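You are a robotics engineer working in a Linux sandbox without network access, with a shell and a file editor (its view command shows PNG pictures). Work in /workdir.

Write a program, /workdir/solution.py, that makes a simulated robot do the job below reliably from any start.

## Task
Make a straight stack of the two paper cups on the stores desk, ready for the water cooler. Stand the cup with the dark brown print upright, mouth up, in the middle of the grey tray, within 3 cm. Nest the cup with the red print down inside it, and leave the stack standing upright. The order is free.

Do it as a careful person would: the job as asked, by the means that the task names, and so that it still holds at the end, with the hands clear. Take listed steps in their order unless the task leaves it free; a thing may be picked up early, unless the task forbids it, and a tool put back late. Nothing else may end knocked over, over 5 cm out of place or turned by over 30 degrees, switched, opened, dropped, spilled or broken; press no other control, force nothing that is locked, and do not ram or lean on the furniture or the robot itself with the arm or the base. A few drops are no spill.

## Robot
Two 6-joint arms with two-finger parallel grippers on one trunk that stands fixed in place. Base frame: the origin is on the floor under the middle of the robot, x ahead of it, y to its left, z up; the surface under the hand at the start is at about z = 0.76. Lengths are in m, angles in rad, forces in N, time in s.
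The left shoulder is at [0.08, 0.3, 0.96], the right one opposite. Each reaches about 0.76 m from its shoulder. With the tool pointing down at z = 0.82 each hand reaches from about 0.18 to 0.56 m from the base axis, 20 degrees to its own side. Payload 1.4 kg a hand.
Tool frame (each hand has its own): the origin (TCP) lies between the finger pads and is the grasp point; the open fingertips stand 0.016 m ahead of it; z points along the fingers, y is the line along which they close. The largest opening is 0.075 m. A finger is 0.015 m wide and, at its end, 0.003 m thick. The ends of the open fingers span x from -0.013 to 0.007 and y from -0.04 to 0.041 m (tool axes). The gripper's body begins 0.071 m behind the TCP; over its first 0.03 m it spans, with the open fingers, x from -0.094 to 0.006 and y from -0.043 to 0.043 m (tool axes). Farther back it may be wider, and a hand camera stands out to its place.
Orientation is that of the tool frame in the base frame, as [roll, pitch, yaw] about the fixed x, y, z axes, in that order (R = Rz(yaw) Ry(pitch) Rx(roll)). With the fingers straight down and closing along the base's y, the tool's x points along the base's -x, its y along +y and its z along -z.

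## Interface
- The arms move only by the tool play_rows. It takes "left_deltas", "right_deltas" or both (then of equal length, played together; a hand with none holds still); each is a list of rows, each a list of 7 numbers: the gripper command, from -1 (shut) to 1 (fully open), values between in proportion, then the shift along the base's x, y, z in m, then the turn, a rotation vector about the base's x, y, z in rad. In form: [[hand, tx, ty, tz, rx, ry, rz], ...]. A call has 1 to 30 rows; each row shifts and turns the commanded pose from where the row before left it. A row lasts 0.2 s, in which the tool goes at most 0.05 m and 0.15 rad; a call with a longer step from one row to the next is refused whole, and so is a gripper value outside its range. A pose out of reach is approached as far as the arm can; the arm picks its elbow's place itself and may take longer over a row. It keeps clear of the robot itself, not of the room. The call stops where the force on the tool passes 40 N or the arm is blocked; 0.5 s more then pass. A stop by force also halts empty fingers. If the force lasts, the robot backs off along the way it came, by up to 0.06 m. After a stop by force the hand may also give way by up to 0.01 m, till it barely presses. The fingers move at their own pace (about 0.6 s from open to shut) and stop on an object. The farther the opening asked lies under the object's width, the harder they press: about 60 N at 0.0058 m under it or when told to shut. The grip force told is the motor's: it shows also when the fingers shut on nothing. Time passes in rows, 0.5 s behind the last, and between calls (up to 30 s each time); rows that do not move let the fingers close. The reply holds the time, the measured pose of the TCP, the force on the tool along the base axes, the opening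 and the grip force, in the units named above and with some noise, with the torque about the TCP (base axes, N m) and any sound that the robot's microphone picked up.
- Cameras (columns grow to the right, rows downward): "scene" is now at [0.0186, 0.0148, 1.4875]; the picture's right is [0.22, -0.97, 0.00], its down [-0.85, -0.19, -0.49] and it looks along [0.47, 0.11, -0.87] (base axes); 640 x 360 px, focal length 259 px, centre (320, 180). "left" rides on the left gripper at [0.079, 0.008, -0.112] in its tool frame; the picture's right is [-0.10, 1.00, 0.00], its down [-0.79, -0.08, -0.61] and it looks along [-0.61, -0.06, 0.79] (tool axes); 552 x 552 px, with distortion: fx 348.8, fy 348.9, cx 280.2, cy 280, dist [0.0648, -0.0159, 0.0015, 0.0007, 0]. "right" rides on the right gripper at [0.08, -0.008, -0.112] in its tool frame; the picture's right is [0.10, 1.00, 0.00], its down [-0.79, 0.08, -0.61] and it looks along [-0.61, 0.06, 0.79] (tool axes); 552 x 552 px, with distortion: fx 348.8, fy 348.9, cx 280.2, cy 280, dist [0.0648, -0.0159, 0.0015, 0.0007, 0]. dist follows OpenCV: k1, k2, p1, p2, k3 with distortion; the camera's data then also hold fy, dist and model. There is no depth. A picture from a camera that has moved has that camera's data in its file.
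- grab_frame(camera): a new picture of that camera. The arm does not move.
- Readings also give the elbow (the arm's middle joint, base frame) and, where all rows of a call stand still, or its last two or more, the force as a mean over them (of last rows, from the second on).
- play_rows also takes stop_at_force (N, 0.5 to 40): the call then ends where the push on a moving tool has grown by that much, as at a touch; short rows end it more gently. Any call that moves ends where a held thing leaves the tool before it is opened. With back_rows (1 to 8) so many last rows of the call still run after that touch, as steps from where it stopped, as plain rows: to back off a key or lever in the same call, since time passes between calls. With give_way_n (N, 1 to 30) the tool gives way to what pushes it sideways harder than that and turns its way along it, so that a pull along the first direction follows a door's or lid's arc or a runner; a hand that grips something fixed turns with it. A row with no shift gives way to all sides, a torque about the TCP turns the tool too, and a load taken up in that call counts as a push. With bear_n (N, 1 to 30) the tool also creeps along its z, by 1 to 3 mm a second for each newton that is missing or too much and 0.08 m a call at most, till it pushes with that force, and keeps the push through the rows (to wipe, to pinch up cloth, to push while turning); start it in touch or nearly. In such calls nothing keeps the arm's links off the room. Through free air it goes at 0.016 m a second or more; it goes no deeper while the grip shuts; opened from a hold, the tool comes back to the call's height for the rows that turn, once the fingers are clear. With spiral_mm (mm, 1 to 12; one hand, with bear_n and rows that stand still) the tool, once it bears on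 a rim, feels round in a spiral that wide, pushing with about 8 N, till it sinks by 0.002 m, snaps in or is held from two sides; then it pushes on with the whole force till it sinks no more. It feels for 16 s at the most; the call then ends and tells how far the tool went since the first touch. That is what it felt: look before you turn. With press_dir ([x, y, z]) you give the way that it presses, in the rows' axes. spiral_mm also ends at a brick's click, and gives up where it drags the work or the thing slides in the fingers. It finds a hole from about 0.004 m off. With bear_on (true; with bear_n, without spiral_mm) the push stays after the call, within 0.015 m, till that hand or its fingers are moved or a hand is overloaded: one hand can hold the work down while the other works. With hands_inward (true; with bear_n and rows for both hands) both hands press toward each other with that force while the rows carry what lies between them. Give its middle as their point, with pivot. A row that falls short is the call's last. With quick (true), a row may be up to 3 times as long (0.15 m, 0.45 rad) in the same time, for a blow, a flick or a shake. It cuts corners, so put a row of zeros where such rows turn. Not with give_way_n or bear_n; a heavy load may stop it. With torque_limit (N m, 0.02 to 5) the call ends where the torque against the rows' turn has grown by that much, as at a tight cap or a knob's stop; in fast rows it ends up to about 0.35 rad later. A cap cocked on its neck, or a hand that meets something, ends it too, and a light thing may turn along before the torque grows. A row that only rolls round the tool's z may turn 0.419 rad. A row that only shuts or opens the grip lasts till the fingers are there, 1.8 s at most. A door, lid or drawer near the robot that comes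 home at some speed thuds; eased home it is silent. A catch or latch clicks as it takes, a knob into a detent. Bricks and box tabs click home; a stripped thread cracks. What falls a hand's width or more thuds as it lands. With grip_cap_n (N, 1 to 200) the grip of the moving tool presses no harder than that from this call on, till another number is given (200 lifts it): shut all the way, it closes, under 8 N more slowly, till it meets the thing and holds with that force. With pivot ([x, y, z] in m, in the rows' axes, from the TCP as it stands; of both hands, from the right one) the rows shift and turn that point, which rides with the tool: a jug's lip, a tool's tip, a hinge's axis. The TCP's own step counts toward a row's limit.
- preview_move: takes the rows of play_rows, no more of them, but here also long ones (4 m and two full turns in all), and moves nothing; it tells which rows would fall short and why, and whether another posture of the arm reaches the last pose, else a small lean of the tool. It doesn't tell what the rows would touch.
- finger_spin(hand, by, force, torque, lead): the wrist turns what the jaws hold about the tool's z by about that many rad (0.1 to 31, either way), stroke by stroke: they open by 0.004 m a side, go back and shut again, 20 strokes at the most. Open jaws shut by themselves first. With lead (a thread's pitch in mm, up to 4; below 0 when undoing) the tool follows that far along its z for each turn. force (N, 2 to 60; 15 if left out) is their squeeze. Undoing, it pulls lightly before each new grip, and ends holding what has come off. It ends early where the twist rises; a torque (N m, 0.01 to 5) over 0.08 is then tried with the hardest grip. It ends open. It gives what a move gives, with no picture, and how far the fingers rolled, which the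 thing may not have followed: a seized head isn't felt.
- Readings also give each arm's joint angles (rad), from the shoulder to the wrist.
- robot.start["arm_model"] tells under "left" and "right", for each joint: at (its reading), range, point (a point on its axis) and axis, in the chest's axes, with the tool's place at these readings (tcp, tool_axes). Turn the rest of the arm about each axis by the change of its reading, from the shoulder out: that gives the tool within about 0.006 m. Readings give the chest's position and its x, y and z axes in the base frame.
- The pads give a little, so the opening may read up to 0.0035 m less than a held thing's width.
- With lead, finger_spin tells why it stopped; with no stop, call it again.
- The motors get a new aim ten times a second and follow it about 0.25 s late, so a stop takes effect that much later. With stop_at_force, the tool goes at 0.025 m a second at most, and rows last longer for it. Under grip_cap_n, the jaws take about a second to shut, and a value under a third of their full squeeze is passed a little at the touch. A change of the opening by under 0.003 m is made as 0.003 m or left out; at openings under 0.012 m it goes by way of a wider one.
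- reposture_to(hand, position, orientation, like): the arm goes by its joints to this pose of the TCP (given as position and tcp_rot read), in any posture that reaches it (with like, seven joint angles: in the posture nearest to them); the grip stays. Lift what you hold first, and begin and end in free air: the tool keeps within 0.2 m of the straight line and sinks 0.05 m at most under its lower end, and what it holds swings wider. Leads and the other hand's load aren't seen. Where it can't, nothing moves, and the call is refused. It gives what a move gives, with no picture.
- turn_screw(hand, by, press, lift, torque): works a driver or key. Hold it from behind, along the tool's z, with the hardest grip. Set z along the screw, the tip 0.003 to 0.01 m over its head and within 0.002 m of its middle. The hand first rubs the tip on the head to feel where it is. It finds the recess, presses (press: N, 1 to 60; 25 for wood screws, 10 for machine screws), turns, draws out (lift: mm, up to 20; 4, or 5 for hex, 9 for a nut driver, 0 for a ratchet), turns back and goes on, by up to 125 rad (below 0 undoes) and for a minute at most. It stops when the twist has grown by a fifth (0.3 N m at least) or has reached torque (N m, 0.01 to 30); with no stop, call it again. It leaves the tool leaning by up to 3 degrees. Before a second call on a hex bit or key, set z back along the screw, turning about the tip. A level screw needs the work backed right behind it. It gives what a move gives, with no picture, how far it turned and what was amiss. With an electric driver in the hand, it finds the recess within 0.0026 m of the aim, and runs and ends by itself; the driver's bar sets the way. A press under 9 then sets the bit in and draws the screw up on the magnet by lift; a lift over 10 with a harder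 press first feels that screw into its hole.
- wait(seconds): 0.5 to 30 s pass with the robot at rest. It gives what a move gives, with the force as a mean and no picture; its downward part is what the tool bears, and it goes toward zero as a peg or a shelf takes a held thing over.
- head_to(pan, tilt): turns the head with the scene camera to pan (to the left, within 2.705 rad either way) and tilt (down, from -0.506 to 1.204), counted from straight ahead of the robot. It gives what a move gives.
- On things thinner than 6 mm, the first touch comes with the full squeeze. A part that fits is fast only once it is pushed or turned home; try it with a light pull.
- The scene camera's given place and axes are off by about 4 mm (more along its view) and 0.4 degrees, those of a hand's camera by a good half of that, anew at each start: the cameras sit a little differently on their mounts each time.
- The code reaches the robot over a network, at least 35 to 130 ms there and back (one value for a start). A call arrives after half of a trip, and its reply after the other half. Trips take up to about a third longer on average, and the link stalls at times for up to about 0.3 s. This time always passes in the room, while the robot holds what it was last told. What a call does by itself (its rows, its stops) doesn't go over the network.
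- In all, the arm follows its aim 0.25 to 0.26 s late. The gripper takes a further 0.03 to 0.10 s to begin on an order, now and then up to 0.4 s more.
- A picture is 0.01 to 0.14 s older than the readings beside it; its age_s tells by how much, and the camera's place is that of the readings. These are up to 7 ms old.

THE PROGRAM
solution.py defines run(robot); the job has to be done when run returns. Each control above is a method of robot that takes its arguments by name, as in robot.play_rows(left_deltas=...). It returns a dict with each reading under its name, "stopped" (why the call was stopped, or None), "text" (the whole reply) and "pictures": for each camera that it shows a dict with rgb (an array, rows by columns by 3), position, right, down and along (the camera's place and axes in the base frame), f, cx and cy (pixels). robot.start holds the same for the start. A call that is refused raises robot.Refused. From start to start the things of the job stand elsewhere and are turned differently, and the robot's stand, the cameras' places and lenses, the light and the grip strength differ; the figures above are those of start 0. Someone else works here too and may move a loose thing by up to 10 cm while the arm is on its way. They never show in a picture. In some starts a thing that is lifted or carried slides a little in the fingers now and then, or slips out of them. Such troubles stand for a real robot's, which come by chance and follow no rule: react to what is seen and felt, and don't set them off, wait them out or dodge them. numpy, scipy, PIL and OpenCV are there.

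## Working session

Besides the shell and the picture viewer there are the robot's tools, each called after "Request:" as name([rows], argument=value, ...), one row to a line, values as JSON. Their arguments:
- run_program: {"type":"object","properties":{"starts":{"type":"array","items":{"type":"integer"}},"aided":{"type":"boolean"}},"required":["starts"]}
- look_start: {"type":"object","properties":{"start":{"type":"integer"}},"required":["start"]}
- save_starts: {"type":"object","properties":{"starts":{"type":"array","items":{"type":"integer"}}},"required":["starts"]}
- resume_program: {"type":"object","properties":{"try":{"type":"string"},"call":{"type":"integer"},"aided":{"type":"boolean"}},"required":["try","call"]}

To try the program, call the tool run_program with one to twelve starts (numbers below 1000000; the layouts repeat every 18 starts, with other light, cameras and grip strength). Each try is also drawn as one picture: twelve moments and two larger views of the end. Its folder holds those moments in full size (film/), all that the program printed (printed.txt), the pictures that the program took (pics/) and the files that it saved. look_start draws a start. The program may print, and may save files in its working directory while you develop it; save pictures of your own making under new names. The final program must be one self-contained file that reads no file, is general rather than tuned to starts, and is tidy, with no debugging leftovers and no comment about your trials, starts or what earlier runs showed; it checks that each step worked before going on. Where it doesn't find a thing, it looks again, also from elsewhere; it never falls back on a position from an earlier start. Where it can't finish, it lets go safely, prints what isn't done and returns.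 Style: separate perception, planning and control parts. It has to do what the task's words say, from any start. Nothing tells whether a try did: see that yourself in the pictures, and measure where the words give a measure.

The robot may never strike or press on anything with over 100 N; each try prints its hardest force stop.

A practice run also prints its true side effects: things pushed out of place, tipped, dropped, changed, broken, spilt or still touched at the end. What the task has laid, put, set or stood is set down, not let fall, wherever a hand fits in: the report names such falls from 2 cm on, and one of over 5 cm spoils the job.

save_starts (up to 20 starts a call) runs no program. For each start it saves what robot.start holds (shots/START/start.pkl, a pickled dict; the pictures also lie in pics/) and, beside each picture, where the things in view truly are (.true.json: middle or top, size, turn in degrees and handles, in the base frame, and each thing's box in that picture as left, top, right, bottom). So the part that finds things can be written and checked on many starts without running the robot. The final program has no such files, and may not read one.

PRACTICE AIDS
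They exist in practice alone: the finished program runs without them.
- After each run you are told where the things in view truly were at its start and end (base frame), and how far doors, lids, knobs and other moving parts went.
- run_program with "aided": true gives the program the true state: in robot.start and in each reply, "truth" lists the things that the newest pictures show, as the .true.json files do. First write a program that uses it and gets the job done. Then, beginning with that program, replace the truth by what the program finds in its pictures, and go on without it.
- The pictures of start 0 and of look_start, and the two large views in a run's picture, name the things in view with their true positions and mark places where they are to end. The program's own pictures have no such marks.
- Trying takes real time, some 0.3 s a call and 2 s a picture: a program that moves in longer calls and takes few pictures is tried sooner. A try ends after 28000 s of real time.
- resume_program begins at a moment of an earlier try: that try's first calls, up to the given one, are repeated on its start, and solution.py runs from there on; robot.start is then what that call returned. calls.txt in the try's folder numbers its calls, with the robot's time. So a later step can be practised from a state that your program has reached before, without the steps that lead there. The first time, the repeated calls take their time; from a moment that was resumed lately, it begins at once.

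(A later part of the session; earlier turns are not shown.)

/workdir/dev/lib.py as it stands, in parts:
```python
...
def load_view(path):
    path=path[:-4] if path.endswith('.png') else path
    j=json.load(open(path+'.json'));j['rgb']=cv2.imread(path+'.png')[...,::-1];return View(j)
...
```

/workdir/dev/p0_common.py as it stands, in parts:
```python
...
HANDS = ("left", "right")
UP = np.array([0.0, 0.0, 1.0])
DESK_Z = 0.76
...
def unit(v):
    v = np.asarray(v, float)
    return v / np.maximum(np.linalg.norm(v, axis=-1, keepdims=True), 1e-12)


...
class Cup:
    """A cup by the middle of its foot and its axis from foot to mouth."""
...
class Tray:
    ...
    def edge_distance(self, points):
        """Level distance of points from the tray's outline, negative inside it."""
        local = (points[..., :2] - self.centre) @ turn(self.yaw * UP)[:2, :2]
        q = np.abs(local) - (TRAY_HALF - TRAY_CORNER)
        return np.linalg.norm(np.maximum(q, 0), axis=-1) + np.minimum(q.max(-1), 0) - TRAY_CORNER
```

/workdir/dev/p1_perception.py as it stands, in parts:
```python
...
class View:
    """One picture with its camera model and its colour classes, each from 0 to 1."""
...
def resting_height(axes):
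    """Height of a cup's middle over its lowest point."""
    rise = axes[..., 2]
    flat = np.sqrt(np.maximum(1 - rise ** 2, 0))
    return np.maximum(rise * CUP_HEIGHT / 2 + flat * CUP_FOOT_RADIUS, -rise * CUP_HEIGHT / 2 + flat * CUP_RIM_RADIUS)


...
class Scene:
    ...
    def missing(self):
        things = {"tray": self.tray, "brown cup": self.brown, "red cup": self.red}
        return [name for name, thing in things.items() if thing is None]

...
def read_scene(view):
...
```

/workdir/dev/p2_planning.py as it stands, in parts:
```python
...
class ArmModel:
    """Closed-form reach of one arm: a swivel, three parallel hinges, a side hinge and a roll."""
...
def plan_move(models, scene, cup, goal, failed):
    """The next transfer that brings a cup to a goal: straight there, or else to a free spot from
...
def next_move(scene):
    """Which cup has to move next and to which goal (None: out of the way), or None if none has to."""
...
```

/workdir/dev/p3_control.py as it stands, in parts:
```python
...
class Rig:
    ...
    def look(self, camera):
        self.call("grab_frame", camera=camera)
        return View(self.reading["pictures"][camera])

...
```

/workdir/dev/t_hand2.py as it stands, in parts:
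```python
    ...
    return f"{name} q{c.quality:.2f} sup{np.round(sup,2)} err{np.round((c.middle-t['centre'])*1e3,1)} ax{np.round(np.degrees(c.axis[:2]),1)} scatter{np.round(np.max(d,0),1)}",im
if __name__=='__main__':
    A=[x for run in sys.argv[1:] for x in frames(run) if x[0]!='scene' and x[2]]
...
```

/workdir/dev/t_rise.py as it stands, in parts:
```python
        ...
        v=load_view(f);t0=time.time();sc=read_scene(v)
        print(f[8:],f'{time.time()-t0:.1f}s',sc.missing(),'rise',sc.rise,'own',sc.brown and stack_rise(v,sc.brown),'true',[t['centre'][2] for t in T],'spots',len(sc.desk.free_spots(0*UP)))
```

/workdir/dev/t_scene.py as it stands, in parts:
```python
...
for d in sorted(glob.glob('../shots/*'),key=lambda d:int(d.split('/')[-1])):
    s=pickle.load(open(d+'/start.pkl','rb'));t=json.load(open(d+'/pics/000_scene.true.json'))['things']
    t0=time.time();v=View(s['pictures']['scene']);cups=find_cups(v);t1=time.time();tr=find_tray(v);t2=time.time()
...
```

```bash
cd /workdir/dev; wc -l p*.py; cat > t_plan.py <<'EOF'
from lib import *
from multiprocessing import Pool
from collections import Counter
def setup(k):
    d=f'../shots/{k}';s=pickle.load(open(d+'/start.pkl','rb'));t=json.load(open(d+'/pics/000_scene.true.json'))['things']
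    runs=sorted(glob.glob(f'../runs/*_start{k}/pics/005_scene.png'))
    v=load_view(runs[-1]) if runs else View(s['pictures']['scene'])
    return [ArmModel(s,h) for h in HANDS],read_scene(v)
def show(p): return 'NONE' if p is None else f"{p.goal.kind} {p.model.hand} s{np.degrees(p.pinch.slant):.0f} side{p.pinch.side} up{p.outward[2]:.1f} c{p.cost:.2f}"
def lying(k):
    models,sc=setup(k);rng=np.random.default_rng(k);out=[]
    red0=sc.red;sc.brown=Cup(sc.tray.floor,UP,'brown')
    n=0
    while n<12:
        p=red0.foot+(sc.tray.floor-red0.foot)*rng.uniform(0,1)+rng.normal(0,0.04,3);a=rng.uniform(0,2*np.pi)
        ax=unit([np.cos(a),np.sin(a),0.131]);p[2]=DESK_Z+resting_height(ax);c=Cup(p-ax*0.056,ax,'red')
        if min(sc.tray.edge_distance(c.foot)-0.025,sc.tray.edge_distance(c.mouth)-0.02,sc.tray.edge_distance(c.middle)-0.04)<0: continue
        n+=1;sc.red=c;t0=time.time();pl=plan_move(models,sc,*next_move(sc),[])
        out.append(f"{k} lying at {p[:2].round(2)} mouth->{np.degrees(a):.0f} {time.time()-t0:.1f}s {show(pl)}")
    return out
if __name__=='__main__':
    if sys.argv[1]=='stand':
        for k in list(range(8))+[62]+list(range(9,18)):
            models,sc=setup(k)
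            if sc.missing(): print(k,sc.missing());continue
            t0=time.time();a=plan_move(models,sc,*next_move(sc),[]);sc.brown=Cup(sc.tray.floor,UP,'brown');b=plan_move(models,sc,*next_move(sc),[])
            print(k,f'{time.time()-t0:.1f}s',show(a),'|',show(b))
    else:
        for o in Pool().map(lying,[1,2,3,4,10,13]): print('\n'.join(o))
EOF
export OMP_NUM_THREADS=1; python3 t_plan.py stand; python3 t_plan.py lie
```

```text
  134 p0_common.py
  500 p1_perception.py
  314 p2_planning.py
   95 p3_control.py
  244 p4_job.py
 1287 total
0 0.3s tray left s35 side1 up0.0 c0.17 | cup right s30 side-1 up0.0 c0.15
1 0.3s tray left s35 side1 up0.0 c0.17 | cup right s35 side-1 up0.0 c0.17
2 0.3s tray left s65 side1 up0.0 c1.56 | cup right s70 side-1 up0.0 c1.64
3 0.3s tray left s50 side1 up0.0 c0.54 | cup right s55 side-1 up0.0 c0.71
4 0.3s tray left s60 side1 up0.0 c1.00 | cup right s50 side-1 up-0.0 c0.48
5 0.4s tray left s35 side1 up0.0 c0.00 | cup left s35 side1 up0.0 c0.08
6 0.4s tray left s35 side1 up0.0 c0.08 | cup left s50 side1 up0.0 c0.31
7 0.3s tray left s50 side1 up0.0 c0.40 | cup right s50 side-1 up0.0 c0.48
62 0.3s tray left s35 side1 up0.0 c0.17 | cup right s35 side-1 up0.0 c0.17
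9 0.3s tray left s35 side1 up0.0 c0.17 | cup left s30 side1 up0.0 c0.10
10 0.3s tray right s35 side-1 up0.0 c0.00 | cup right s35 side-1 up0.0 c0.08
11 0.3s tray left s40 side1 up0.0 c0.13 | cup left s60 side1 up0.0 c0.73
12 0.3s tray left s35 side1 up0.0 c0.08 | cup left s40 side1 up0.0 c0.21
13 0.3s tray right s35 side-1 up0.0 c0.11 | cup right s30 side-1 up0.0 c0.11
14 0.3s tray left s35 side1 up0.0 c0.14 | cup left s35 side1 up0.0 c0.08
15 0.4s tray left s35 side1 up0.0 c0.17 | cup right s35 side-1 up0.0 c0.17
16 0.3s tray left s35 side1 up0.0 c0.08 | cup left s35 side1 up0.0 c0.08
17 0.3s tray left s35 side1 up0.0 c0.17 | cup right s30 side-1 up0.0 c0.18
1 lying at [ 0.45 -0.12] mouth->221 0.1s cup left s50 side1 up0.9 c1.42
1 lying at [ 0.34 -0.13] mouth->170 1.1s NONE
1 lying at [ 0.35 -0.11] mouth->347 0.1s cup right s65 side1 up0.7 c1.99
1 lying at [ 0.43 -0.16] mouth->212 0.1s cup left s60 side1 up0.8 c1.13
1 lying at [ 0.42 -0.19] mouth->319 0.1s cup right s55 side1 up0.9 c1.75
1 lying at [ 0.41 -0.19] mouth->114 0.1s cup right s65 side-1 up0.9 c1.73
1 lying at [ 0.38 -0.15] mouth->88 1.1s NONE
1 lying at [ 0.38 -0.18] mouth->164 0.1s cup left s55 side1 up0.9 c1.96
1 lying at [ 0.42 -0.12] mouth->161 0.1s cup right s55 side-1 up0.7 c1.64
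1 lying at [ 0.33 -0.15] mouth->113 0.1s cup right s70 side-1 up0.8 c2.07
1 lying at [ 0.34 -0.11] mouth->182 1.1s NONE
1 lying at [ 0.28 -0.1 ] mouth->188 1.1s NONE
2 lying at [ 0.54 -0.2 ] mouth->216 0.1s cup left s70 side1 up1.0 c3.24
2 lying at [ 0.58 -0.15] mouth->115 0.1s cup right s70 side-1 up1.0 c2.67
2 lying at [ 0.55 -0.16] mouth->232 0.1s cup left s70 side1 up1.0 c3.71
2 lying at [ 0.54 -0.22] mouth->300 0.1s cup right s70 side1 up0.7 c3.25
2 lying at [ 0.47 -0.33] mouth->181 0.1s cup left s70 side1 up1.0 c2.73
2 lying at [ 0.53 -0.14] mouth->107 0.1s cup right s70 side-1 up1.0 c2.17
2 lying at [ 0.49 -0.24] mouth->161 0.2s cup left s65 side1 up1.0 c3.21
2 lying at [ 0.54 -0.17] mouth->188 0.1s cup left s70 side1 up0.8 c2.46
2 lying at [ 0.5  -0.28] mouth->109 0.2s cup right s70 side-1 up0.9 c2.11
2 lying at [ 0.56 -0.22] mouth->67 0.1s cup right s70 side-1 up0.9 c2.72
2 lying at [ 0.55 -0.13] mouth->286 0.1s cup right s70 side1 up0.6 c3.24
2 lying at [ 0.49 -0.17] mouth->92 0.1s cup right s70 side-1 up1.0 c2.08
3 lying at [ 0.45 -0.13] mouth->34 0.1s cup left s70 side-1 up0.8 c2.50
3 lying at [ 0.46 -0.06] mouth->41 1.1s NONE
3 lying at [ 0.52 -0.07] mouth->266 0.1s cup right s70 side1 up0.9 c2.25
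3 lying at [ 0.62 -0.15] mouth->321 1.1s NONE
3 lying at [ 0.5  -0.08] mouth->75 1.1s NONE
3 lying at [ 0.55 -0.11] mouth->79 1.3s NONE
3 lying at [ 0.53 -0.08] mouth->314 0.1s cup right s70 side1 up0.7 c2.33
3 lying at [ 0.51 -0.08] mouth->71 1.1s NONE
3 lying at [ 0.48 -0.12] mouth->332 0.1s cup right s70 side1 up0.9 c2.74
3 lying at [ 0.51 -0.08] mouth->225 0.1s cup left s45 side1 up1.0 c0.62
3 lying at [ 0.44 -0.02] mouth->19 1.1s NONE
3 lying at [ 0.49 -0.05] mouth->309 0.1s cup right s70 side1 up0.6 c2.20
4 lying at [ 0.39 -0.08] mouth->219 0.1s cup left s65 side1 up0.7 c1.82
4 lying at [ 0.4  -0.16] mouth->138 0.2s cup right s50 side-1 up0.7 c1.10
4 lying at [ 0.45 -0.1 ] mouth->155 0.1s cup right s50 side-1 up0.8 c1.11
4 lying at [ 0.4  -0.21] mouth->121 0.2s cup right s50 side-1 up0.8 c1.00
4 lying at [ 0.4  -0.21] mouth->240 0.1s cup right s50 side1 up0.6 c2.09
4 lying at [ 0.42 -0.1 ] mouth->272 0.1s cup right s50 side-1 up0.0 c2.02
4 lying at [ 0.43 -0.11] mouth->296 0.1s cup right s65 side1 up0.7 c2.21
4 lying at [ 0.47 -0.16] mouth->269 0.1s cup right s50 side-1 up0.2 c1.77
4 lying at [ 0.41 -0.24] mouth->299 0.1s cup right s65 side1 up0.7 c2.16
4 lying at [ 0.44 -0.13] mouth->282 0.1s cup right s55 side-1 up0.0 c1.91
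4 lying at [ 0.38 -0.11] mouth->233 0.1s cup left s70 side1 up0.8 c1.92
4 lying at [ 0.53 -0.22] mouth->30 1.1s NONE
10 lying at [ 0.33 -0.36] mouth->344 1.0s NONE
10 lying at [ 0.27 -0.41] mouth->186 0.9s NONE
10 lying at [ 0.31 -0.33] mouth->244 0.1s cup right s45 side1 up0.7 c1.43
10 lying at [ 0.22 -0.38] mouth->49 0.1s cup right s50 side-1 up0.7 c0.90
10 lying at [ 0.32 -0.37] mouth->279 0.1s cup right s50 side1 up0.8 c1.41
10 lying at [ 0.3  -0.34] mouth->207 2.6s cup right s-45 side-1 up-0.1 c5.04
10 lying at [ 0.35 -0.42] mouth->276 0.1s cup right s60 side1 up0.5 c1.38
10 lying at [ 0.24 -0.4 ] mouth->300 0.1s cup right s70 side1 up0.5 c2.15
10 lying at [ 0.32 -0.38] mouth->120 0.1s cup right s40 side-1 up0.3 c0.98
10 lying at [ 0.3  -0.39] mouth->189 0.9s NONE
10 lying at [ 0.35 -0.39] mouth->108 0.1s cup right s40 side-1 up0.8 c0.99
10 lying at [ 0.28 -0.37] mouth->5 1.4s desk right s70 side-1 up0.0 c2.52
13 lying at [ 0.35 -0.47] mouth->294 1.8s desk right s65 side1 up0.6 c2.74
13 lying at [ 0.36 -0.5 ] mouth->280 0.1s cup right s65 side1 up0.8 c2.28
13 lying at [ 0.41 -0.41] mouth->164 2.3s desk right s-45 side1 up0.8 c3.86
13 lying at [ 0.38 -0.43] mouth->151 2.3s cup right s-45 side-1 up0.8 c4.55
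13 lying at [ 0.42 -0.4 ] mouth->327 0.9s NONE
13 lying at [ 0.33 -0.48] mouth->199 0.1s cup right s50 side1 up0.6 c1.59
13 lying at [ 0.36 -0.47] mouth->183 0.1s cup right s35 side1 up0.3 c2.80
13 lying at [ 0.45 -0.49] mouth->168 0.1s cup right s35 side-1 up1.0 c3.25
13 lying at [ 0.37 -0.48] mouth->122 0.1s cup right s45 side-1 up0.5 c2.95
13 lying at [ 0.36 -0.51] mouth->103 0.1s cup right s50 side-1 up0.6 c1.32
13 lying at [ 0.4  -0.46] mouth->41 0.1s cup right s60 side-1 up0.6 c1.32
13 lying at [ 0.32 -0.51] mouth->359 0.1s cup right s70 side-1 up0.6 c1.87
```

Request:
run_program(starts=[5,6,7,9,11,12,14,15,16,17,62,22], aided=true)

```text
start 5: the program ran to its end; ended at 110 s after 69 calls; force stops 0; side effects: none; picture: runs/006_start5/film.png
truly, at the start (base frame, m): paper cup middle [0.341, 0.271, 0.816], turned -118.0 degrees; count parts tray top [0.5, 0.146, 0.764], turned 91.0 degrees; paper cup middle [0.356, -0.122, 0.816], turned 60.0 degrees; paper cup top [0.341, 0.271, 0.765], turned -118.0 degrees; count sheet middle [0.485, -0.35, 0.76], its own corners [[0.371, -0.291, 0.76], [0.391, -0.438, 0.76], [0.599, -0.409, 0.76], [0.579, -0.262, 0.761]], 100% lying open; ink pad middle [0.485, 0.4, 0.766], turned -90.0 degrees; parts tray middle [0.5, 0.146, 0.785], turned 91.0 degrees; stores desk cards drawer middle [0.399, 0.262, 0.647], slid to 0.0 (shut 0.0, open 0.288); stores desk pens drawer middle [0.399, -0.458, 0.647], slid to 0.0 (shut 0.0, open 0.288); received stamp middle [0.665, 0.33, 0.795], turned -90.0 degrees; marker pen middle [0.765, -0.318, 0.769], turned -100.0 degrees; pen middle [0.705, -0.088, 0.765], turned -70.0 degrees; clipboard middle [0.515, -0.65, 0.769], turned -100.0 degrees
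truly, at the end (base frame, m): paper cup middle [0.5, 0.143, 0.82], turned -109.0 degrees; count parts tray top [0.5, 0.146, 0.764], turned 91.0 degrees; paper cup middle [0.5, 0.143, 0.849], turned 71.0 degrees; paper cup top [0.5, 0.143, 0.769], turned -109.0 degrees; ink pad middle [0.485, 0.4, 0.766], turned -90.0 degrees; stores desk pens drawer middle [0.399, -0.458, 0.647], slid to 0.0 (shut 0.0, open 0.288); clipboard middle [0.515, -0.65, 0.769], turned -100.0 degrees; count sheet middle [0.485, -0.35, 0.76], its own corners [[0.371, -0.291, 0.76], [0.391, -0.438, 0.76], [0.599, -0.409, 0.76], [0.579, -0.262, 0.761]], 100% lying open
truly, parts that move: stores desk cards drawer slides from 0 (shut) to 288 (open) mm: 0 at the start, 0 to 0 on the way, 0 at the end; stores desk pens drawer slides from 0 (shut) to 288 (open) mm: 0 at the start, 0 to 0 on the way, 0 at the end
t1 q0.97 ERR[-1.7 -3.3  6.2] t0] moved [ 7.8 -3.2  6.2] [41. 34.]
 42  76.6 hand [red [ 355.9 -124.   822.5] ax[0.2 0.7] t1 q0.97 ERR[-0.1 -2.   6.5] t0] moved [1.7 1.3 0.2] [40. 40.]
 45  79.5 hand [red [ 356.1 -123.6  821.8] ax[0.1 0.7] t1 q0.95 ERR[ 0.1 -1.6  5.8] t0] moved [ 0.2  0.4 -0.7] [47. 47.]
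 45  79.5 miss [-0.7  1.2 -2.3]
 48  85.2 hand [red [ 362.8 -122.8  950.5] ax[ 3.5 -2. ] t4 q0.98 ERR[ 1.8 -1.8  3.5] t3] moved [ 8.6 -4.1  0.6] [51. 51.]
 48  85.2 in hand [ -5.3 -43.1   3. ] [-34.8  -7.5 -44.9] width 0.0051 0.01905
 50  89.6 hand [red [502.2 139.8 962.1] ax[0.5 0.8] t1 q0.98 ERR[ 3.2 -0.2  0.1] t2] moved [-0.3 -0.6 -0.1] [49. 49.]
 50  89.6 in hand [ -5.2 -43.7   3.2] [-34.8  -7.4 -44.9] width 0.0051 0.01885
 51  89.6 scene held [red [494.3 138.3 956.4] ax[1.1 1.2] t2 q0.93 ERR[-4.7 -1.7 -5.6] t2] moved [ 1.9 -3.   0.1]
 51  89.6 scene brown [brown [490.5 143.3 820. ] ax[0. 0.] t0 q0.88 ERR[-9.5 -2.7  0. ] t0]
 51  89.6 off [  2.7  -6.1 108.4] tilt 1.613
 54  91.8 hand [red [497.  146.5 955.4] ax[-0.6 -0.4] t1 q0.98 ERR[ 3.  -0.5 -0.6] t1] moved [ 0.6  0.7 -0.3] [47. 47.]
 54  91.8 in hand [ -5.3 -42.9   3.6] [-34.9  -7.6 -44.8] width 0.0051 0.01862
 55  91.8 scene held [red [489.4 145.6 949.8] ax[-0.2  0.4] t0 q0.93 ERR[-4.6 -1.4 -6.2] t1] moved [0.3 0.6 0.1]
 55  91.8 scene brown [brown [490.6 143.3 820. ] ax[0. 0.] t0 q0.88 ERR[-9.4 -2.7  0. ] t0]
 55  91.8 off [ -1.    1.9 101.8] tilt 0.3871
 58  95.8 hand [red [498.3 145.3 899.5] ax[-0.7 -1.1] t1 q0.97 ERR[ 2.3 -1.7 -0.5] t1] moved [-0.7  0.3  0.2] [33. 32.]
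 58  95.8 in hand [ -4.8 -43.    2.9] [-34.8  -7.6 -44.8] width 0.0051 0.0189
 59  95.8 scene held [red [491.9 146.2 893.9] ax[-0.3 -0.3] t0 q0.92 ERR[-4.1 -0.8 -6.1] t1] moved [1.1 1.8 0.1]
 59  95.8 scene brown [brown [490.5 143.3 820. ] ax[0. 0.] t0 q0.72 ERR[-9.5 -2.7  0. ] t0]
 59  95.8 off [ 1.7  3.1 45.9] tilt 0.4244
 61  99.1 feel 2.9 3.07 [0.1, 1.6, 2.7]
 62  99.9 feel 4 -0.9295 [4.2, 0.2, 2.1]
 63  99.9 released (not yet) [red [491.8 142.9 845.4] ax[ 0.1 -0.2] t0 q0.97 ERR[-5.2 -1.1 -5.6] t2] 0 [([0.499, 0.143, 0.821], 1), ([0.497, 0.144, 0.851], 2)]
 65 101.1 released [([0.5, 0.143, 0.82], 0), ([0.5, 0.143, 0.849], 0)]
 69 109.8 rise 0.028
 69 109.8 survey [tray [488.8 143.6] q0.71] [brown [490.3 140.6 820. ] ax[0. 0.] t0 q0.88 ERR[-9.7 -2.4  0. ] t0] [red [490.3 140.6 848. ] ax[0. 0.] t0 q0.00 ERR[-9.7 -2.4 -1. ] t0] 0.028
Done: the stack stands 3 mm from the middle of the tray, the red rim 28 mm above the brown one.

start 6: the program ran to its end; ended at 98 s after 65 calls; force stops 0; side effects: none; picture: runs/006_start6/film.png
truly, at the start (base frame, m): paper cup middle [0.339, 0.124, 0.816], turned -23.0 degrees; count parts tray top [0.554, 0.076, 0.764], turned -146.0 degrees; paper cup middle [0.367, -0.248, 0.816], turned -49.0 degrees; ink pad middle [0.535, 0.35, 0.766], turned -90.0 degrees; stores desk cards drawer middle [0.449, 0.212, 0.647], slid to 0.0 (shut 0.0, open 0.288); count sheet middle [0.535, -0.4, 0.76], its own corners [[0.421, -0.341, 0.76], [0.441, -0.488, 0.76], [0.649, -0.459, 0.76], [0.629, -0.312, 0.761]], 100% lying open; parts tray middle [0.554, 0.076, 0.785], turned -146.0 degrees; received stamp middle [0.715, 0.28, 0.795], turned -90.0 degrees; stores desk pens drawer middle [0.449, -0.508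, 0.647], slid to 0.0 (shut 0.0, open 0.288); issued stamp middle [0.715, 0.4, 0.795], turned -90.0 degrees; pen middle [0.665, -0.2, 0.765], turned -70.0 degrees
truly, at the end (base frame, m): paper cup middle [0.551, 0.075, 0.82], turned -27.0 degrees; paper cup middle [0.551, 0.075, 0.85], turned -41.0 degrees; stores desk pens drawer middle [0.449, -0.508, 0.647], slid to 0.0 (shut 0.0, open 0.288); count sheet middle [0.535, -0.4, 0.76], its own corners [[0.421, -0.341, 0.76], [0.441, -0.488, 0.76], [0.649, -0.459, 0.76], [0.629, -0.312, 0.761]], 100% lying open
truly, parts that move: stores desk cards drawer slides from 0 (shut) to 288 (open) mm: 0 at the start, 0 to 0 on the way, 0 at the end; stores desk pens drawer slides from 0 (shut) to 288 (open) mm: 0 at the start, 0 to 0 on the way, 0 at the end
-8.2  9.9] [51. 37.]
 36  62.8 hand [red [ 365.8 -252.4  825.7] ax[-0.8  1.4] t2 q0.98 ERR[-1.2 -4.4  9.7] t0] moved [-0.1  0.4 -0.2] [43. 43.]
 39  65.3 hand [red [ 367.1 -252.5  824.9] ax[-0.1  0.2] t0 q0.98 ERR[ 0.1 -4.5  8.9] t0] moved [ 1.3 -0.1 -0.8] [35. 35.]
 39  65.3 miss [ 3.4 -1.4  1.9]
 42  70.6 hand [red [ 374.3 -252.8  965.7] ax[0.2 1. ] t1 q0.99 ERR[ 0.3 -0.8  8.7] t1] moved [ 3.5  1.1 -1.7] [40. 40.]
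 42  70.6 in hand [ -0.9 -38.   -1.1] [-44.9  -6.2 -35.1] width 0.0055 0.01528
 44  75.6 hand [red [552.8  68.9 954.1] ax[ 0.4 -0.7] t1 q0.99 ERR[2.8 2.9 3.1] t2] moved [-0.1 -0.1 -0.2] [38. 38.]
 44  75.6 in hand [ -0.8 -38.3  -0.8] [-45.   -6.4 -34.9] width 0.0055 0.01521
 45  75.6 scene held [red [547.9  68.5 945.2] ax[ 2.4 -1. ] t3 q0.91 ERR[-2.1  2.5 -5.8] t2] moved [-1.1 -8.3  0. ]
 45  75.6 scene brown [brown [546.4  78.7 820. ] ax[0. 0.] t0 q0.88 ERR[-6.6  1.7  0. ] t0]
 45  75.6 off [-0.7 -9.3 97.2] tilt 2.566
 48  77.9 hand [red [552.2  79.2 962.9] ax[-2.5  0.2] t3 q0.98 ERR[3.2 3.2 2.9] t1] moved [1.3 0.  0.4] [39. 44.]
 48  77.9 in hand [ -1.8 -37.6  -0.4] [-44.9  -6.5 -35. ] width 0.0055 0.01569
 49  77.9 scene held [red [546.8  79.  953.9] ax[-0.1 -0.1] t0 q0.90 ERR[-2.2  3.  -6.1] t1] moved [-0.5  0.2  0. ]
 49  77.9 scene brown [brown [546.4  78.4 820. ] ax[0. 0.] t0 q0.88 ERR[-6.6  1.4  0. ] t0]
 49  77.9 off [  0.5   0.6 105.9] tilt 0.1507
 52  81.7 hand [red [551.   79.1 903.3] ax[-2.6  0.7] t3 q0.98 ERR[3.  3.1 3.3] t1] moved [-1.2  0.6  0. ] [34. 34.]
 52  81.7 in hand [ -0.8 -37.7  -1.8] [-44.7  -6.3 -35.3] width 0.0055 0.01572
 53  81.7 scene held [red [546.2  78.9 894.4] ax[-0.2  0.4] t0 q0.88 ERR[-1.8  2.9 -5.6] t1] moved [ 0.6 -0.   0. ]
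 53  81.7 scene brown [brown [546.6  78.  820. ] ax[0. 0.] t0 q0.70 ERR[-6.4  1.   0. ] t0]
 53  81.7 off [-0.2  0.5 46.4] tilt 0.4393
 55  84.7 feel 3.1 2.606 [1.0, -0.5, 2.1]
 56  85.4 feel 2.4 0.2063 [-0.3, 0.7, 2.3]
 57  86.2 feel 2.2 -1.994 [0.7, 0.4, 1.8]
 58  86.2 released (not yet) [red [548.6  77.7 844.7] ax[0.1 0.3] t0 q0.98 ERR[-2.4  1.7 -6.3] t1] 0 [([0.551, 0.076, 0.82], 0), ([0.551, 0.076, 0.851], 1)]
 60  87.3 released [([0.551, 0.075, 0.82], 0), ([0.551, 0.075, 0.85], 0)]
 65  97.8 rise 0.03
 65  97.8 survey [tray [546.1  77.5] q0.64] [brown [544.3  76.8 820. ] ax[0. 0.] t0 q0.86 ERR[-6.7  1.8  0. ] t0] [red [544.3  76.8 850. ] ax[0. 0.] t0 q0.00 ERR[-6.7  1.8  0. ] t0] 0.03
Done: the stack stands 2 mm from the middle of the tray, the red rim 30 mm above the brown one.

start 7: the program ran to its end; ended at 118 s after 77 calls; force stops 0; side effects: none; picture: runs/006_start7/film.png
truly, at the start (base frame, m): paper cup middle [0.502, 0.163, 0.816], turned 47.0 degrees; count parts tray top [0.571, -0.024, 0.764], turned 20.0 degrees; paper cup middle [0.39, -0.203, 0.816], turned 7.0 degrees; pen middle [0.521, -0.334, 0.765], turned -115.0 degrees; marker pen middle [0.401, -0.54, 0.769], turned -145.0 degrees; count sheet middle [0.166, -0.378, 0.76], its own corners [[0.127, -0.256, 0.76], [0.038, -0.374, 0.76], [0.206, -0.501, 0.76], [0.295, -0.382, 0.761]], 100% lying open; stores desk cards drawer middle [0.538, 0.115, 0.647], slid to 0.0 (shut 0.0, open 0.288); parts tray middle [0.571, -0.024, 0.785], turned 20.0 degrees; ink pad middle [0.697, 0.152, 0.766], turned -135.0 degrees
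truly, at the end (base frame, m): paper cup middle [0.58, -0.025, 0.82], turned 70.0 degrees; count parts tray top [0.571, -0.024, 0.764], turned 20.0 degrees; paper cup middle [0.58, -0.025, 0.848], turned -9.0 degrees; paper cup top [0.58, -0.025, 0.769], turned 70.0 degrees; clipboard middle [-0.025, -0.612, 0.769], turned -145.0 degrees; count sheet middle [0.166, -0.378, 0.76], its own corners [[0.127, -0.256, 0.76], [0.038, -0.374, 0.76], [0.206, -0.501, 0.76], [0.295, -0.382, 0.761]], 100% lying open; marker pen middle [0.401, -0.54, 0.769], turned -145.0 degrees
truly, parts that move: stores desk cards drawer slides from 0 (shut) to 288 (open) mm: 0 at the start, 0 to 0 on the way, 0 at the end
 3.1 -0.7] t3 q0.95 ERR[-4.1  2.3 -5.2] t0] moved [-3.  -0.3 -5.2] [40. 40.]
 48  81.6 hand [red [ 389.3 -202.2  808.9] ax[ 2.9 -0.5] t3 q0.96 ERR[-0.7  0.8 -7.1] t0] moved [ 3.4 -1.5 -1.9] [42. 30.]
 51  84.3 hand [red [ 391.  -202.4  807.6] ax[4.3 0.3] t4 q0.98 ERR[ 1.   0.6 -8.4] t0] moved [ 1.7 -0.2 -1.4] [28. 29.]
 51  84.3 miss [ 1.7  0.5 -0.8]
 54  90.7 hand [red [ 397.2 -201.3  939.5] ax[ 5.5 -0.4] t6 q0.98 ERR[ 2.2  0.7 -8.5] t2] moved [10.1  1.3  0.5] [32. 33.]
 54  90.7 in hand [-3.8 41.8  3.1] [-44.5   6.6 -35.4] width 0.0055 0.01572
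 56  94.5 hand [red [581.5 -25.4 956.7] ax[ 3.2 -0.1] t3 q0.98 ERR[ 4.5 -2.4 -9.3] t1] moved [0.6 0.5 0.3] [37. 36.]
 56  94.5 in hand [-4.4 42.1  3.4] [-44.5   6.5 -35.5] width 0.0055 0.01602
 57  94.5 scene held [red [577.8 -18.6 966.1] ax[-1.1 -0.8] t1 q0.91 ERR[0.8 4.4 0.1] t1] moved [-1.5  4.8  0.1]
 57  94.5 scene brown [brown [577.2 -22.3 820. ] ax[0. 0.] t0 q0.88 ERR[-0.8  2.7  0. ] t0]
 57  94.5 off [  1.7   4.4 118.1] tilt 1.37
 60  97.3 hand [red [581.8 -28.2 934.7] ax[3.4 0.3] t3 q0.98 ERR[ 4.8 -5.2 -9.3] t1] moved [ 1.4  1.  -3.1] [37. 36.]
 60  97.3 in hand [-2.3 42.2  5.6] [-43.7   6.2 -36.6] width 0.0049 0.01292
 61  97.3 scene held [red [576.4 -19.8 944.2] ax[-1.1 -0.3] t1 q0.91 ERR[-0.6  3.2  0.2] t1] moved [-1.9  1.6  0.1]
 61  97.3 scene brown [brown [577.2 -22.1 820. ] ax[0. 0.] t0 q0.88 ERR[-0.8  2.9  0. ] t0]
 61  97.3 off [ 0.2  2.6 96.2] tilt 1.162
 64 100.7 hand [red [582.  -31.2 886.4] ax[4.5 0.8] t5 q0.94 ERR[ 3.  -5.2 -9.6] t1] moved [-0.8 -0.6  1.1] [27. 28.]
 64 100.7 in hand [-2.6 42.   4.3] [-43.8   6.2 -36.4] width 0.0049 0.014
 65 100.7 scene held [red [578.4 -22.3 895.8] ax[-0.   0.1] t0 q0.89 ERR[-0.6  3.7 -0.2] t1] moved [1.9 0.5 0.1]
 65 100.7 scene brown [brown [577.3 -21.3 820. ] ax[0. 0.] t0 q0.75 ERR[-0.7  3.7 -0. ] t0]
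 65 100.7 off [ 1.2 -1.1 47.8] tilt 0.1169
 67 104.2 feel 2.2 2.418 [0.8, 1.0, 1.6]
 68 105.1 feel 0.9 1.518 [0.7, 0.0, 1.7]
 69 105.1 released (not yet) [red [578.8 -21.4 847.9] ax[-0.1  0.1] t0 q0.94 ERR[-1.2  4.6 -0.1] t1] 0 [([0.58, -0.025, 0.82], 0), ([0.58, -0.026, 0.848], 1)]
 71 106.3 released [([0.58, -0.025, 0.82], 0), ([0.58, -0.025, 0.848], 0)]
 77 118.3 rise 0.028
 77 118.3 survey [tray [569.6 -19.9] q0.67] [brown [579.1 -22.  820. ] ax[0. 0.] t0 q0.88 ERR[-0.9  3.  -0. ] t0] [red [579.1 -22.  848. ] ax[0. 0.] t0 q0.00 ERR[-0.9  3.  -0. ] t0] 0.028
Done: the stack stands 10 mm from the middle of the tray, the red rim 28 mm above the brown one.

start 9: the program ran to its end; ended at 109 s after 77 calls; force stops 0; side effects: none; picture: runs/006_start9/film.png
truly, at the start (base frame, m): paper cup middle [0.448, 0.219, 0.816], turned -114.0 degrees; count parts tray top [0.394, 0.018, 0.764], turned 105.0 degrees; paper cup middle [0.329, -0.179, 0.816], turned -59.0 degrees; count sheet middle [0.485, -0.35, 0.76], its own corners [[0.371, -0.291, 0.76], [0.391, -0.438, 0.76], [0.599, -0.409, 0.76], [0.579, -0.262, 0.761]], 100% lying open; ink pad middle [0.485, 0.4, 0.766], turned -90.0 degrees; stores desk cards drawer middle [0.399, 0.262, 0.647], slid to 0.0 (shut 0.0, open 0.288); stores desk pens drawer middle [0.399, -0.458, 0.647], slid to 0.0 (shut 0.0, open 0.288); received stamp middle [0.665, 0.33, 0.795], turned -90.0 degrees; pen middle [0.624, -0.15, 0.765], turned -70.0 degrees; parts tray middle [0.394, 0.018, 0.785], turned 105.0 degrees; marker pen middle [0.684, -0.38, 0.769], turned -100.0 degrees; clipboard middle [0.515, -0.65, 0.769], turned -100.0 degrees
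truly, at the end (base frame, m): paper cup middle [0.395, 0.013, 0.82], turned -107.0 degrees; count parts tray top [0.394, 0.018, 0.764], turned 104.0 degrees; paper cup middle [0.395, 0.013, 0.848], turned -56.0 degrees; paper cup top [0.395, 0.013, 0.769], turned -107.0 degrees; ink pad middle [0.485, 0.4, 0.766], turned -90.0 degrees; stores desk pens drawer middle [0.399, -0.458, 0.647], slid to 0.0 (shut 0.0, open 0.288); clipboard middle [0.515, -0.65, 0.769], turned -100.0 degrees; count sheet middle [0.485, -0.35, 0.76], its own corners [[0.371, -0.291, 0.76], [0.391, -0.438, 0.76], [0.599, -0.409, 0.76], [0.579, -0.262, 0.761]], 100% lying open
truly, parts that move: stores desk cards drawer slides from 0 (shut) to 288 (open) mm: 0 at the start, 0 to 0 on the way, 0 at the end; stores desk pens drawer slides from 0 (shut) to 288 (open) mm: 0 at the start, 0 to 0 on the way, 0 at the end
5 q0.96 ERR[-2.6 -6.8 10.4] t1] moved [ 1.5 -1.4 -0.5] [49. 49.]
 51  86.3 in hand [ -4.6 -42.   -6.6] [-27.3  -5.5 -50.1] width 0.0047 0.02597
 52  86.3 scene held [red [390.6  15.5 948.8] ax[0.3 0.2] t0 q0.89 ERR[ 1.6  1.5 -3.2] t1] moved [-1.3 -3.9  0.1]
 52  86.3 scene brown [brown [389.6  21.  820. ] ax[0. 0.] t0 q0.75 ERR[-0.4  3.   0. ] t0]
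 52  86.3 off [  0.7  -5.6 100.8] tilt 0.3578
 55  88.2 hand [red [383.3  14.  962.2] ax[0.5 4.2] t4 q0.96 ERR[-2.7 -6.  10.2] t1] moved [-0.   0.1  0.3] [48. 48.]
 55  88.2 in hand [ -4.6 -42.1  -6.8] [-27.2  -5.6 -50.1] width 0.0047 0.02626
 56  88.2 scene held [red [387.3  21.9 948.8] ax[ 0.5 -0.3] t1 q0.88 ERR[ 1.3  1.9 -3.2] t1] moved [-0.2 -0.4  0.1]
 56  88.2 scene brown [brown [389.7  20.8 820. ] ax[0. 0.] t0 q0.74 ERR[-0.3  2.8  0. ] t0]
 56  88.2 off [ -2.8   1.4 100.8] tilt 0.6067
 59  91.3 hand [red [387.   12.4 910.3] ax[-0.3  3.2] t3 q0.96 ERR[-2.  -7.6  8.3] t2] moved [ 0.6 -0.8 -2.1] [26. 26.]
 59  91.3 in hand [ -5.3 -43.3  -3.9] [-28.3  -6.8 -49.4] width 0.0047 0.02488
 60  91.3 scene held [red [392.5  22.4 896.8] ax[-0.3 -1.3] t1 q0.84 ERR[ 3.5  3.4 -5.2] t2] moved [1.5 2.  0.1]
 60  91.3 scene brown [brown [389.8  20.8 820. ] ax[0. 0.] t0 q0.75 ERR[-0.2  2.8 -0. ] t0]
 60  91.3 off [ 3.   2.9 48.9] tilt 1.348
 63  93.1 hand [red [383.6  11.3 905.3] ax[-0.4  6. ] t6 q0.94 ERR[-2.4 -6.7 11.3] t2] moved [-0.3  0.9  1.8] [27. 26.]
 63  93.1 in hand [ -4.5 -42.1  -6.7] [-27.   -5.8 -50.2] width 0.0047 0.02626
 64  93.1 scene held [red [387.7  20.  891.9] ax[-0.5  1.5] t2 q0.81 ERR[ 1.7  2.  -2.1] t2] moved [-1.4 -1.1  0. ]
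 64  93.1 scene brown [brown [390.   20.8 820. ] ax[0. 0.] t0 q0.66 ERR[-0.   2.8 -0. ] t0]
 64  93.1 off [-1.8 -2.3 43.9] tilt 1.566
 66  96.0 feel 2.5 11.04 [-0.2, -0.4, 2.1]
 67  96.7 feel 2 9.038 [-1.1, 0.4, 2.6]
 68  97.5 feel 2.5 6.538 [-0.7, 0.5, 2.4]
 69  98.2 feel 2.9 3.638 [0.3, -0.2, 2.2]
 70  99.0 feel 4.1 -0.4618 [-0.3, 0.3, 2.5]
 71  99.0 released (not yet) [red [393.   19.4 848.6] ax[-0.9  0.9] t1 q0.94 ERR[ 0.   2.4 -3.4] t4] 0.002258 [([0.394, 0.015, 0.822], 3), ([0.393, 0.017, 0.852], 4)]
 73 100.0 released [([0.395, 0.013, 0.82], 0), ([0.395, 0.013, 0.848], 0)]
 77 108.7 rise 0.028
 77 108.7 survey [tray [391.7  20.9] q0.75] [brown [395.   15.9 820. ] ax[0. 0.] t0 q0.73 ERR[-0.   2.9  0. ] t0] [red [395.   15.9 848. ] ax[0. 0.] t0 q0.00 ERR[-0.   2.9  0. ] t0] 0.028
Done: the stack stands 6 mm from the middle of the tray, the red rim 28 mm above the brown one.

start 11: the program ran to its end; ended at 106 s after 70 calls; force stops 0; side effects: none; picture: runs/006_start11/film.png
truly, at the start (base frame, m): paper cup middle [0.285, 0.185, 0.816], turned -70.0 degrees; count parts tray top [0.537, 0.126, 0.764], turned 177.0 degrees; paper cup middle [0.518, -0.177, 0.816], turned -154.0 degrees; count sheet middle [0.485, -0.35, 0.76], its own corners [[0.371, -0.291, 0.76], [0.391, -0.438, 0.76], [0.599, -0.409, 0.76], [0.579, -0.262, 0.761]], 100% lying open; ink pad middle [0.485, 0.4, 0.766], turned -90.0 degrees; stores desk cards drawer middle [0.399, 0.262, 0.647], slid to 0.0 (shut 0.0, open 0.288); parts tray middle [0.537, 0.126, 0.785], turned 177.0 degrees; stores desk pens drawer middle [0.399, -0.458, 0.647], slid to 0.0 (shut 0.0, open 0.288); received stamp middle [0.665, 0.33, 0.795], turned -90.0 degrees; pen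 middle [0.641, -0.15, 0.765], turned -70.0 degrees; marker pen middle [0.701, -0.38, 0.769], turned -100.0 degrees; clipboard middle [0.515, -0.65, 0.769], turned -100.0 degrees
truly, at the end (base frame, m): paper cup middle [0.532, 0.124, 0.82], turned -63.0 degrees; paper cup middle [0.532, 0.124, 0.85], turned -131.0 degrees; ink pad middle [0.485, 0.4, 0.766], turned -90.0 degrees; stores desk pens drawer middle [0.399, -0.458, 0.647], slid to 0.0 (shut 0.0, open 0.288); clipboard middle [0.515, -0.65, 0.769], turned -100.0 degrees; count sheet middle [0.485, -0.35, 0.76], its own corners [[0.371, -0.291, 0.76], [0.391, -0.438, 0.76], [0.599, -0.409, 0.76], [0.579, -0.262, 0.761]], 100% lying open
truly, parts that move: stores desk cards drawer slides from 0 (shut) to 288 (open) mm: 0 at the start, 0 to 0 on the way, 0 at the end; stores desk pens drawer slides from 0 (shut) to 288 (open) mm: 0 at the start, 0 to 0 on the way, 0 at the end
 ERR[  1.4 -13.8  22. ] t0] moved [ 2.6 -7.  22. ] [53. 17.]
 41  72.8 hand [red [ 519.8 -186.8  836.5] ax[-0.4  2.8] t3 q0.98 ERR[ 1.8 -9.8 20.5] t0] moved [ 0.3  4.  -1.4] [32. 32.]
 44  75.3 hand [red [ 520.  -184.4  837. ] ax[-1.2  4.1] t4 q0.95 ERR[ 2.  -7.4 21. ] t0] moved [0.2 2.4 0.4] [33. 33.]
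 44  75.3 miss [0.1 1.7 2. ]
 47  80.5 hand [red [ 533.6 -194.5  979.7] ax[-2.1  7.3] t8 q0.96 ERR[ 1.6 -6.5 22.7] t3] moved [ 13.3 -11.2  -0.7] [40. 21.]
 47  80.5 in hand [ -3.3 -39.6   5.1] [-47.4  -4.5 -31.9] width 0.0049 0.01191
 50  86.1 hand [red [537.9 121.  974.6] ax[-0.8  3.7] t4 q0.96 ERR[ 2.9  0.  15.6] t2] moved [ 0.3  0.2 -0.2] [40. 40.]
 50  86.1 in hand [ -3.3 -39.2   5.3] [-47.5  -4.5 -31.8] width 0.005 0.01173
 51  86.1 scene held [red [537.3 118.2 952.9] ax[2.3 1.1] t3 q0.94 ERR[ 2.3 -2.8 -6.1] t2] moved [ 2.6 -3.6  0.1]
 51  86.1 scene brown [brown [535.1 120.6 820. ] ax[0. 0.] t0 q0.87 ERR[-1.9 -5.4  0. ] t0]
 51  86.1 off [ -0.1  -3.5 104.9] tilt 2.552
 54  89.4 hand [red [536.1 124.3 922.3] ax[-3.8  2.6] t5 q0.96 ERR[ 2.1 -1.7 15.3] t1] moved [ 0.1  0.6 -0.3] [32. 32.]
 54  89.4 in hand [ -2.8 -38.8   5.1] [-47.4  -4.6 -31.8] width 0.0049 0.01152
 55  89.4 scene held [red [538.3 123.  900.6] ax[-0.8 -0. ] t1 q0.90 ERR[ 4.3 -3.  -6.4] t1] moved [2.8 1.4 0.1]
 55  89.4 scene brown [brown [535.1 120.4 820. ] ax[0. 0.] t0 q0.84 ERR[-1.9 -5.6 -0. ] t0]
 55  89.4 off [ 3.9  2.6 52.6] tilt 0.8176
 58  91.2 hand [red [532.7 120.8 916.8] ax[-3.1  2.6] t4 q0.96 ERR[ 1.7 -3.2 14.8] t1] moved [-0.1 -0.6  0.2] [33. 33.]
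 58  91.2 in hand [ -3.2 -39.5   5.4] [-47.5  -4.8 -31.7] width 0.0049 0.01175
 59  91.2 scene held [red [535.1 120.7 895.2] ax[-0.1 -0. ] t0 q0.88 ERR[ 4.1 -3.3 -6.8] t1] moved [0.2 1.2 0.1]
 59  91.2 scene brown [brown [535.2 120.3 820. ] ax[0. 0.] t0 q0.74 ERR[-1.8 -5.7 -0. ] t0]
 59  91.2 off [ 0.1  0.4 47.2] tilt 0.1002
 61  94.1 feel 3.1 2.271 [-0.4, 0.9, 3.4]
 62  94.8 feel 3 -0.7288 [3.9, 0.5, 1.4]
 63  94.8 released (not yet) [red [536.2 119.6 845.8] ax[ 0.1 -0.1] t0 q0.96 ERR[ 4.2 -3.4 -5.2] t0] 0 [([0.532, 0.124, 0.82], 0), ([0.532, 0.123, 0.851], 0)]
 65  95.8 released [([0.532, 0.124, 0.82], 0), ([0.532, 0.124, 0.85], 0)]
 70 105.6 rise 0.03
 70 105.6 survey [tray [533.8 120.3] q0.67] [brown [530.4 118.1 820. ] ax[0. 0.] t0 q0.86 ERR[-1.6 -5.9 -0. ] t0] [red [530.4 118.1 850. ] ax[0. 0.] t0 q0.00 ERR[-1.6 -5.9 -0. ] t0] 0.03
Done: the stack stands 4 mm from the middle of the tray, the red rim 30 mm above the brown one.

start 12: the program ran to its end; ended at 162 s after 96 calls; force stops 0; side effects: none; picture: runs/006_start12/film.png
truly, at the start (base frame, m): paper cup middle [0.514, 0.269, 0.816], turned 57.0 degrees; count parts tray top [0.532, 0.046, 0.764], turned 13.0 degrees; paper cup middle [0.486, -0.113, 0.816], turned -162.0 degrees; count sheet middle [0.485, -0.35, 0.76], its own corners [[0.371, -0.291, 0.76], [0.391, -0.438, 0.76], [0.599, -0.409, 0.76], [0.579, -0.262, 0.761]], 100% lying open; ink pad middle [0.485, 0.4, 0.766], turned -90.0 degrees; stores desk cards drawer middle [0.399, 0.262, 0.647], slid to 0.0 (shut 0.0, open 0.288); received stamp middle [0.665, 0.33, 0.795], turned -90.0 degrees; parts tray middle [0.532, 0.046, 0.785], turned 13.0 degrees; pen middle [0.733, -0.15, 0.765], turned -70.0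 degrees; clipboard middle [0.515, -0.65, 0.769], turned -100.0 degrees; marker pen middle [0.793, -0.38, 0.769], turned -100.0 degrees
truly, at the end (base frame, m): paper cup middle [0.533, 0.05, 0.82], turned 63.0 degrees; paper cup middle [0.533, 0.05, 0.848], turned -163.0 degrees; ink pad middle [0.485, 0.4, 0.766], turned -90.0 degrees; clipboard middle [0.515, -0.65, 0.769], turned -100.0 degrees; stores desk pens drawer middle [0.399, -0.458, 0.647], slid to 0.0 (shut 0.0, open 0.288)
truly, parts that move: stores desk cards drawer slides from 0 (shut) to 288 (open) mm: 0 at the start, 0 to 0 on the way, 0 at the end; stores desk pens drawer slides from 0 (shut) to 288 (open) mm: 0 at the start, 0 to 0 on the way, 0 at the end
8 miss [3.  0.2 1.2]
 61 104.9 feel 0.5 0.3727 [-5.1, 3.5, 5.0]
Looking again, since the hand cannot bring the cup there.
 66 116.9 survey [tray [517.3  40.1] q0.73] [brown [516.7  41.4 820. ] ax[0. 0.] t0 q0.88 ERR[-13.3  -5.6  -0. ] t0] [red [ 484.2 -123.8  816. ] ax[0. 0.] t0 q0.86 ERR[-11.8  -3.8  -0. ] t0] 0
 66 116.9 plan red to cup [516.7  41.4 792. ] right 50 -1 0.473
 68 125.7 hand [red [ 492.  -119.8  819.9] ax[0.2 0.3] t0 q0.97 ERR[-4.   0.2  3.9] t0] moved [7.8 4.  3.9] [51. 51.]
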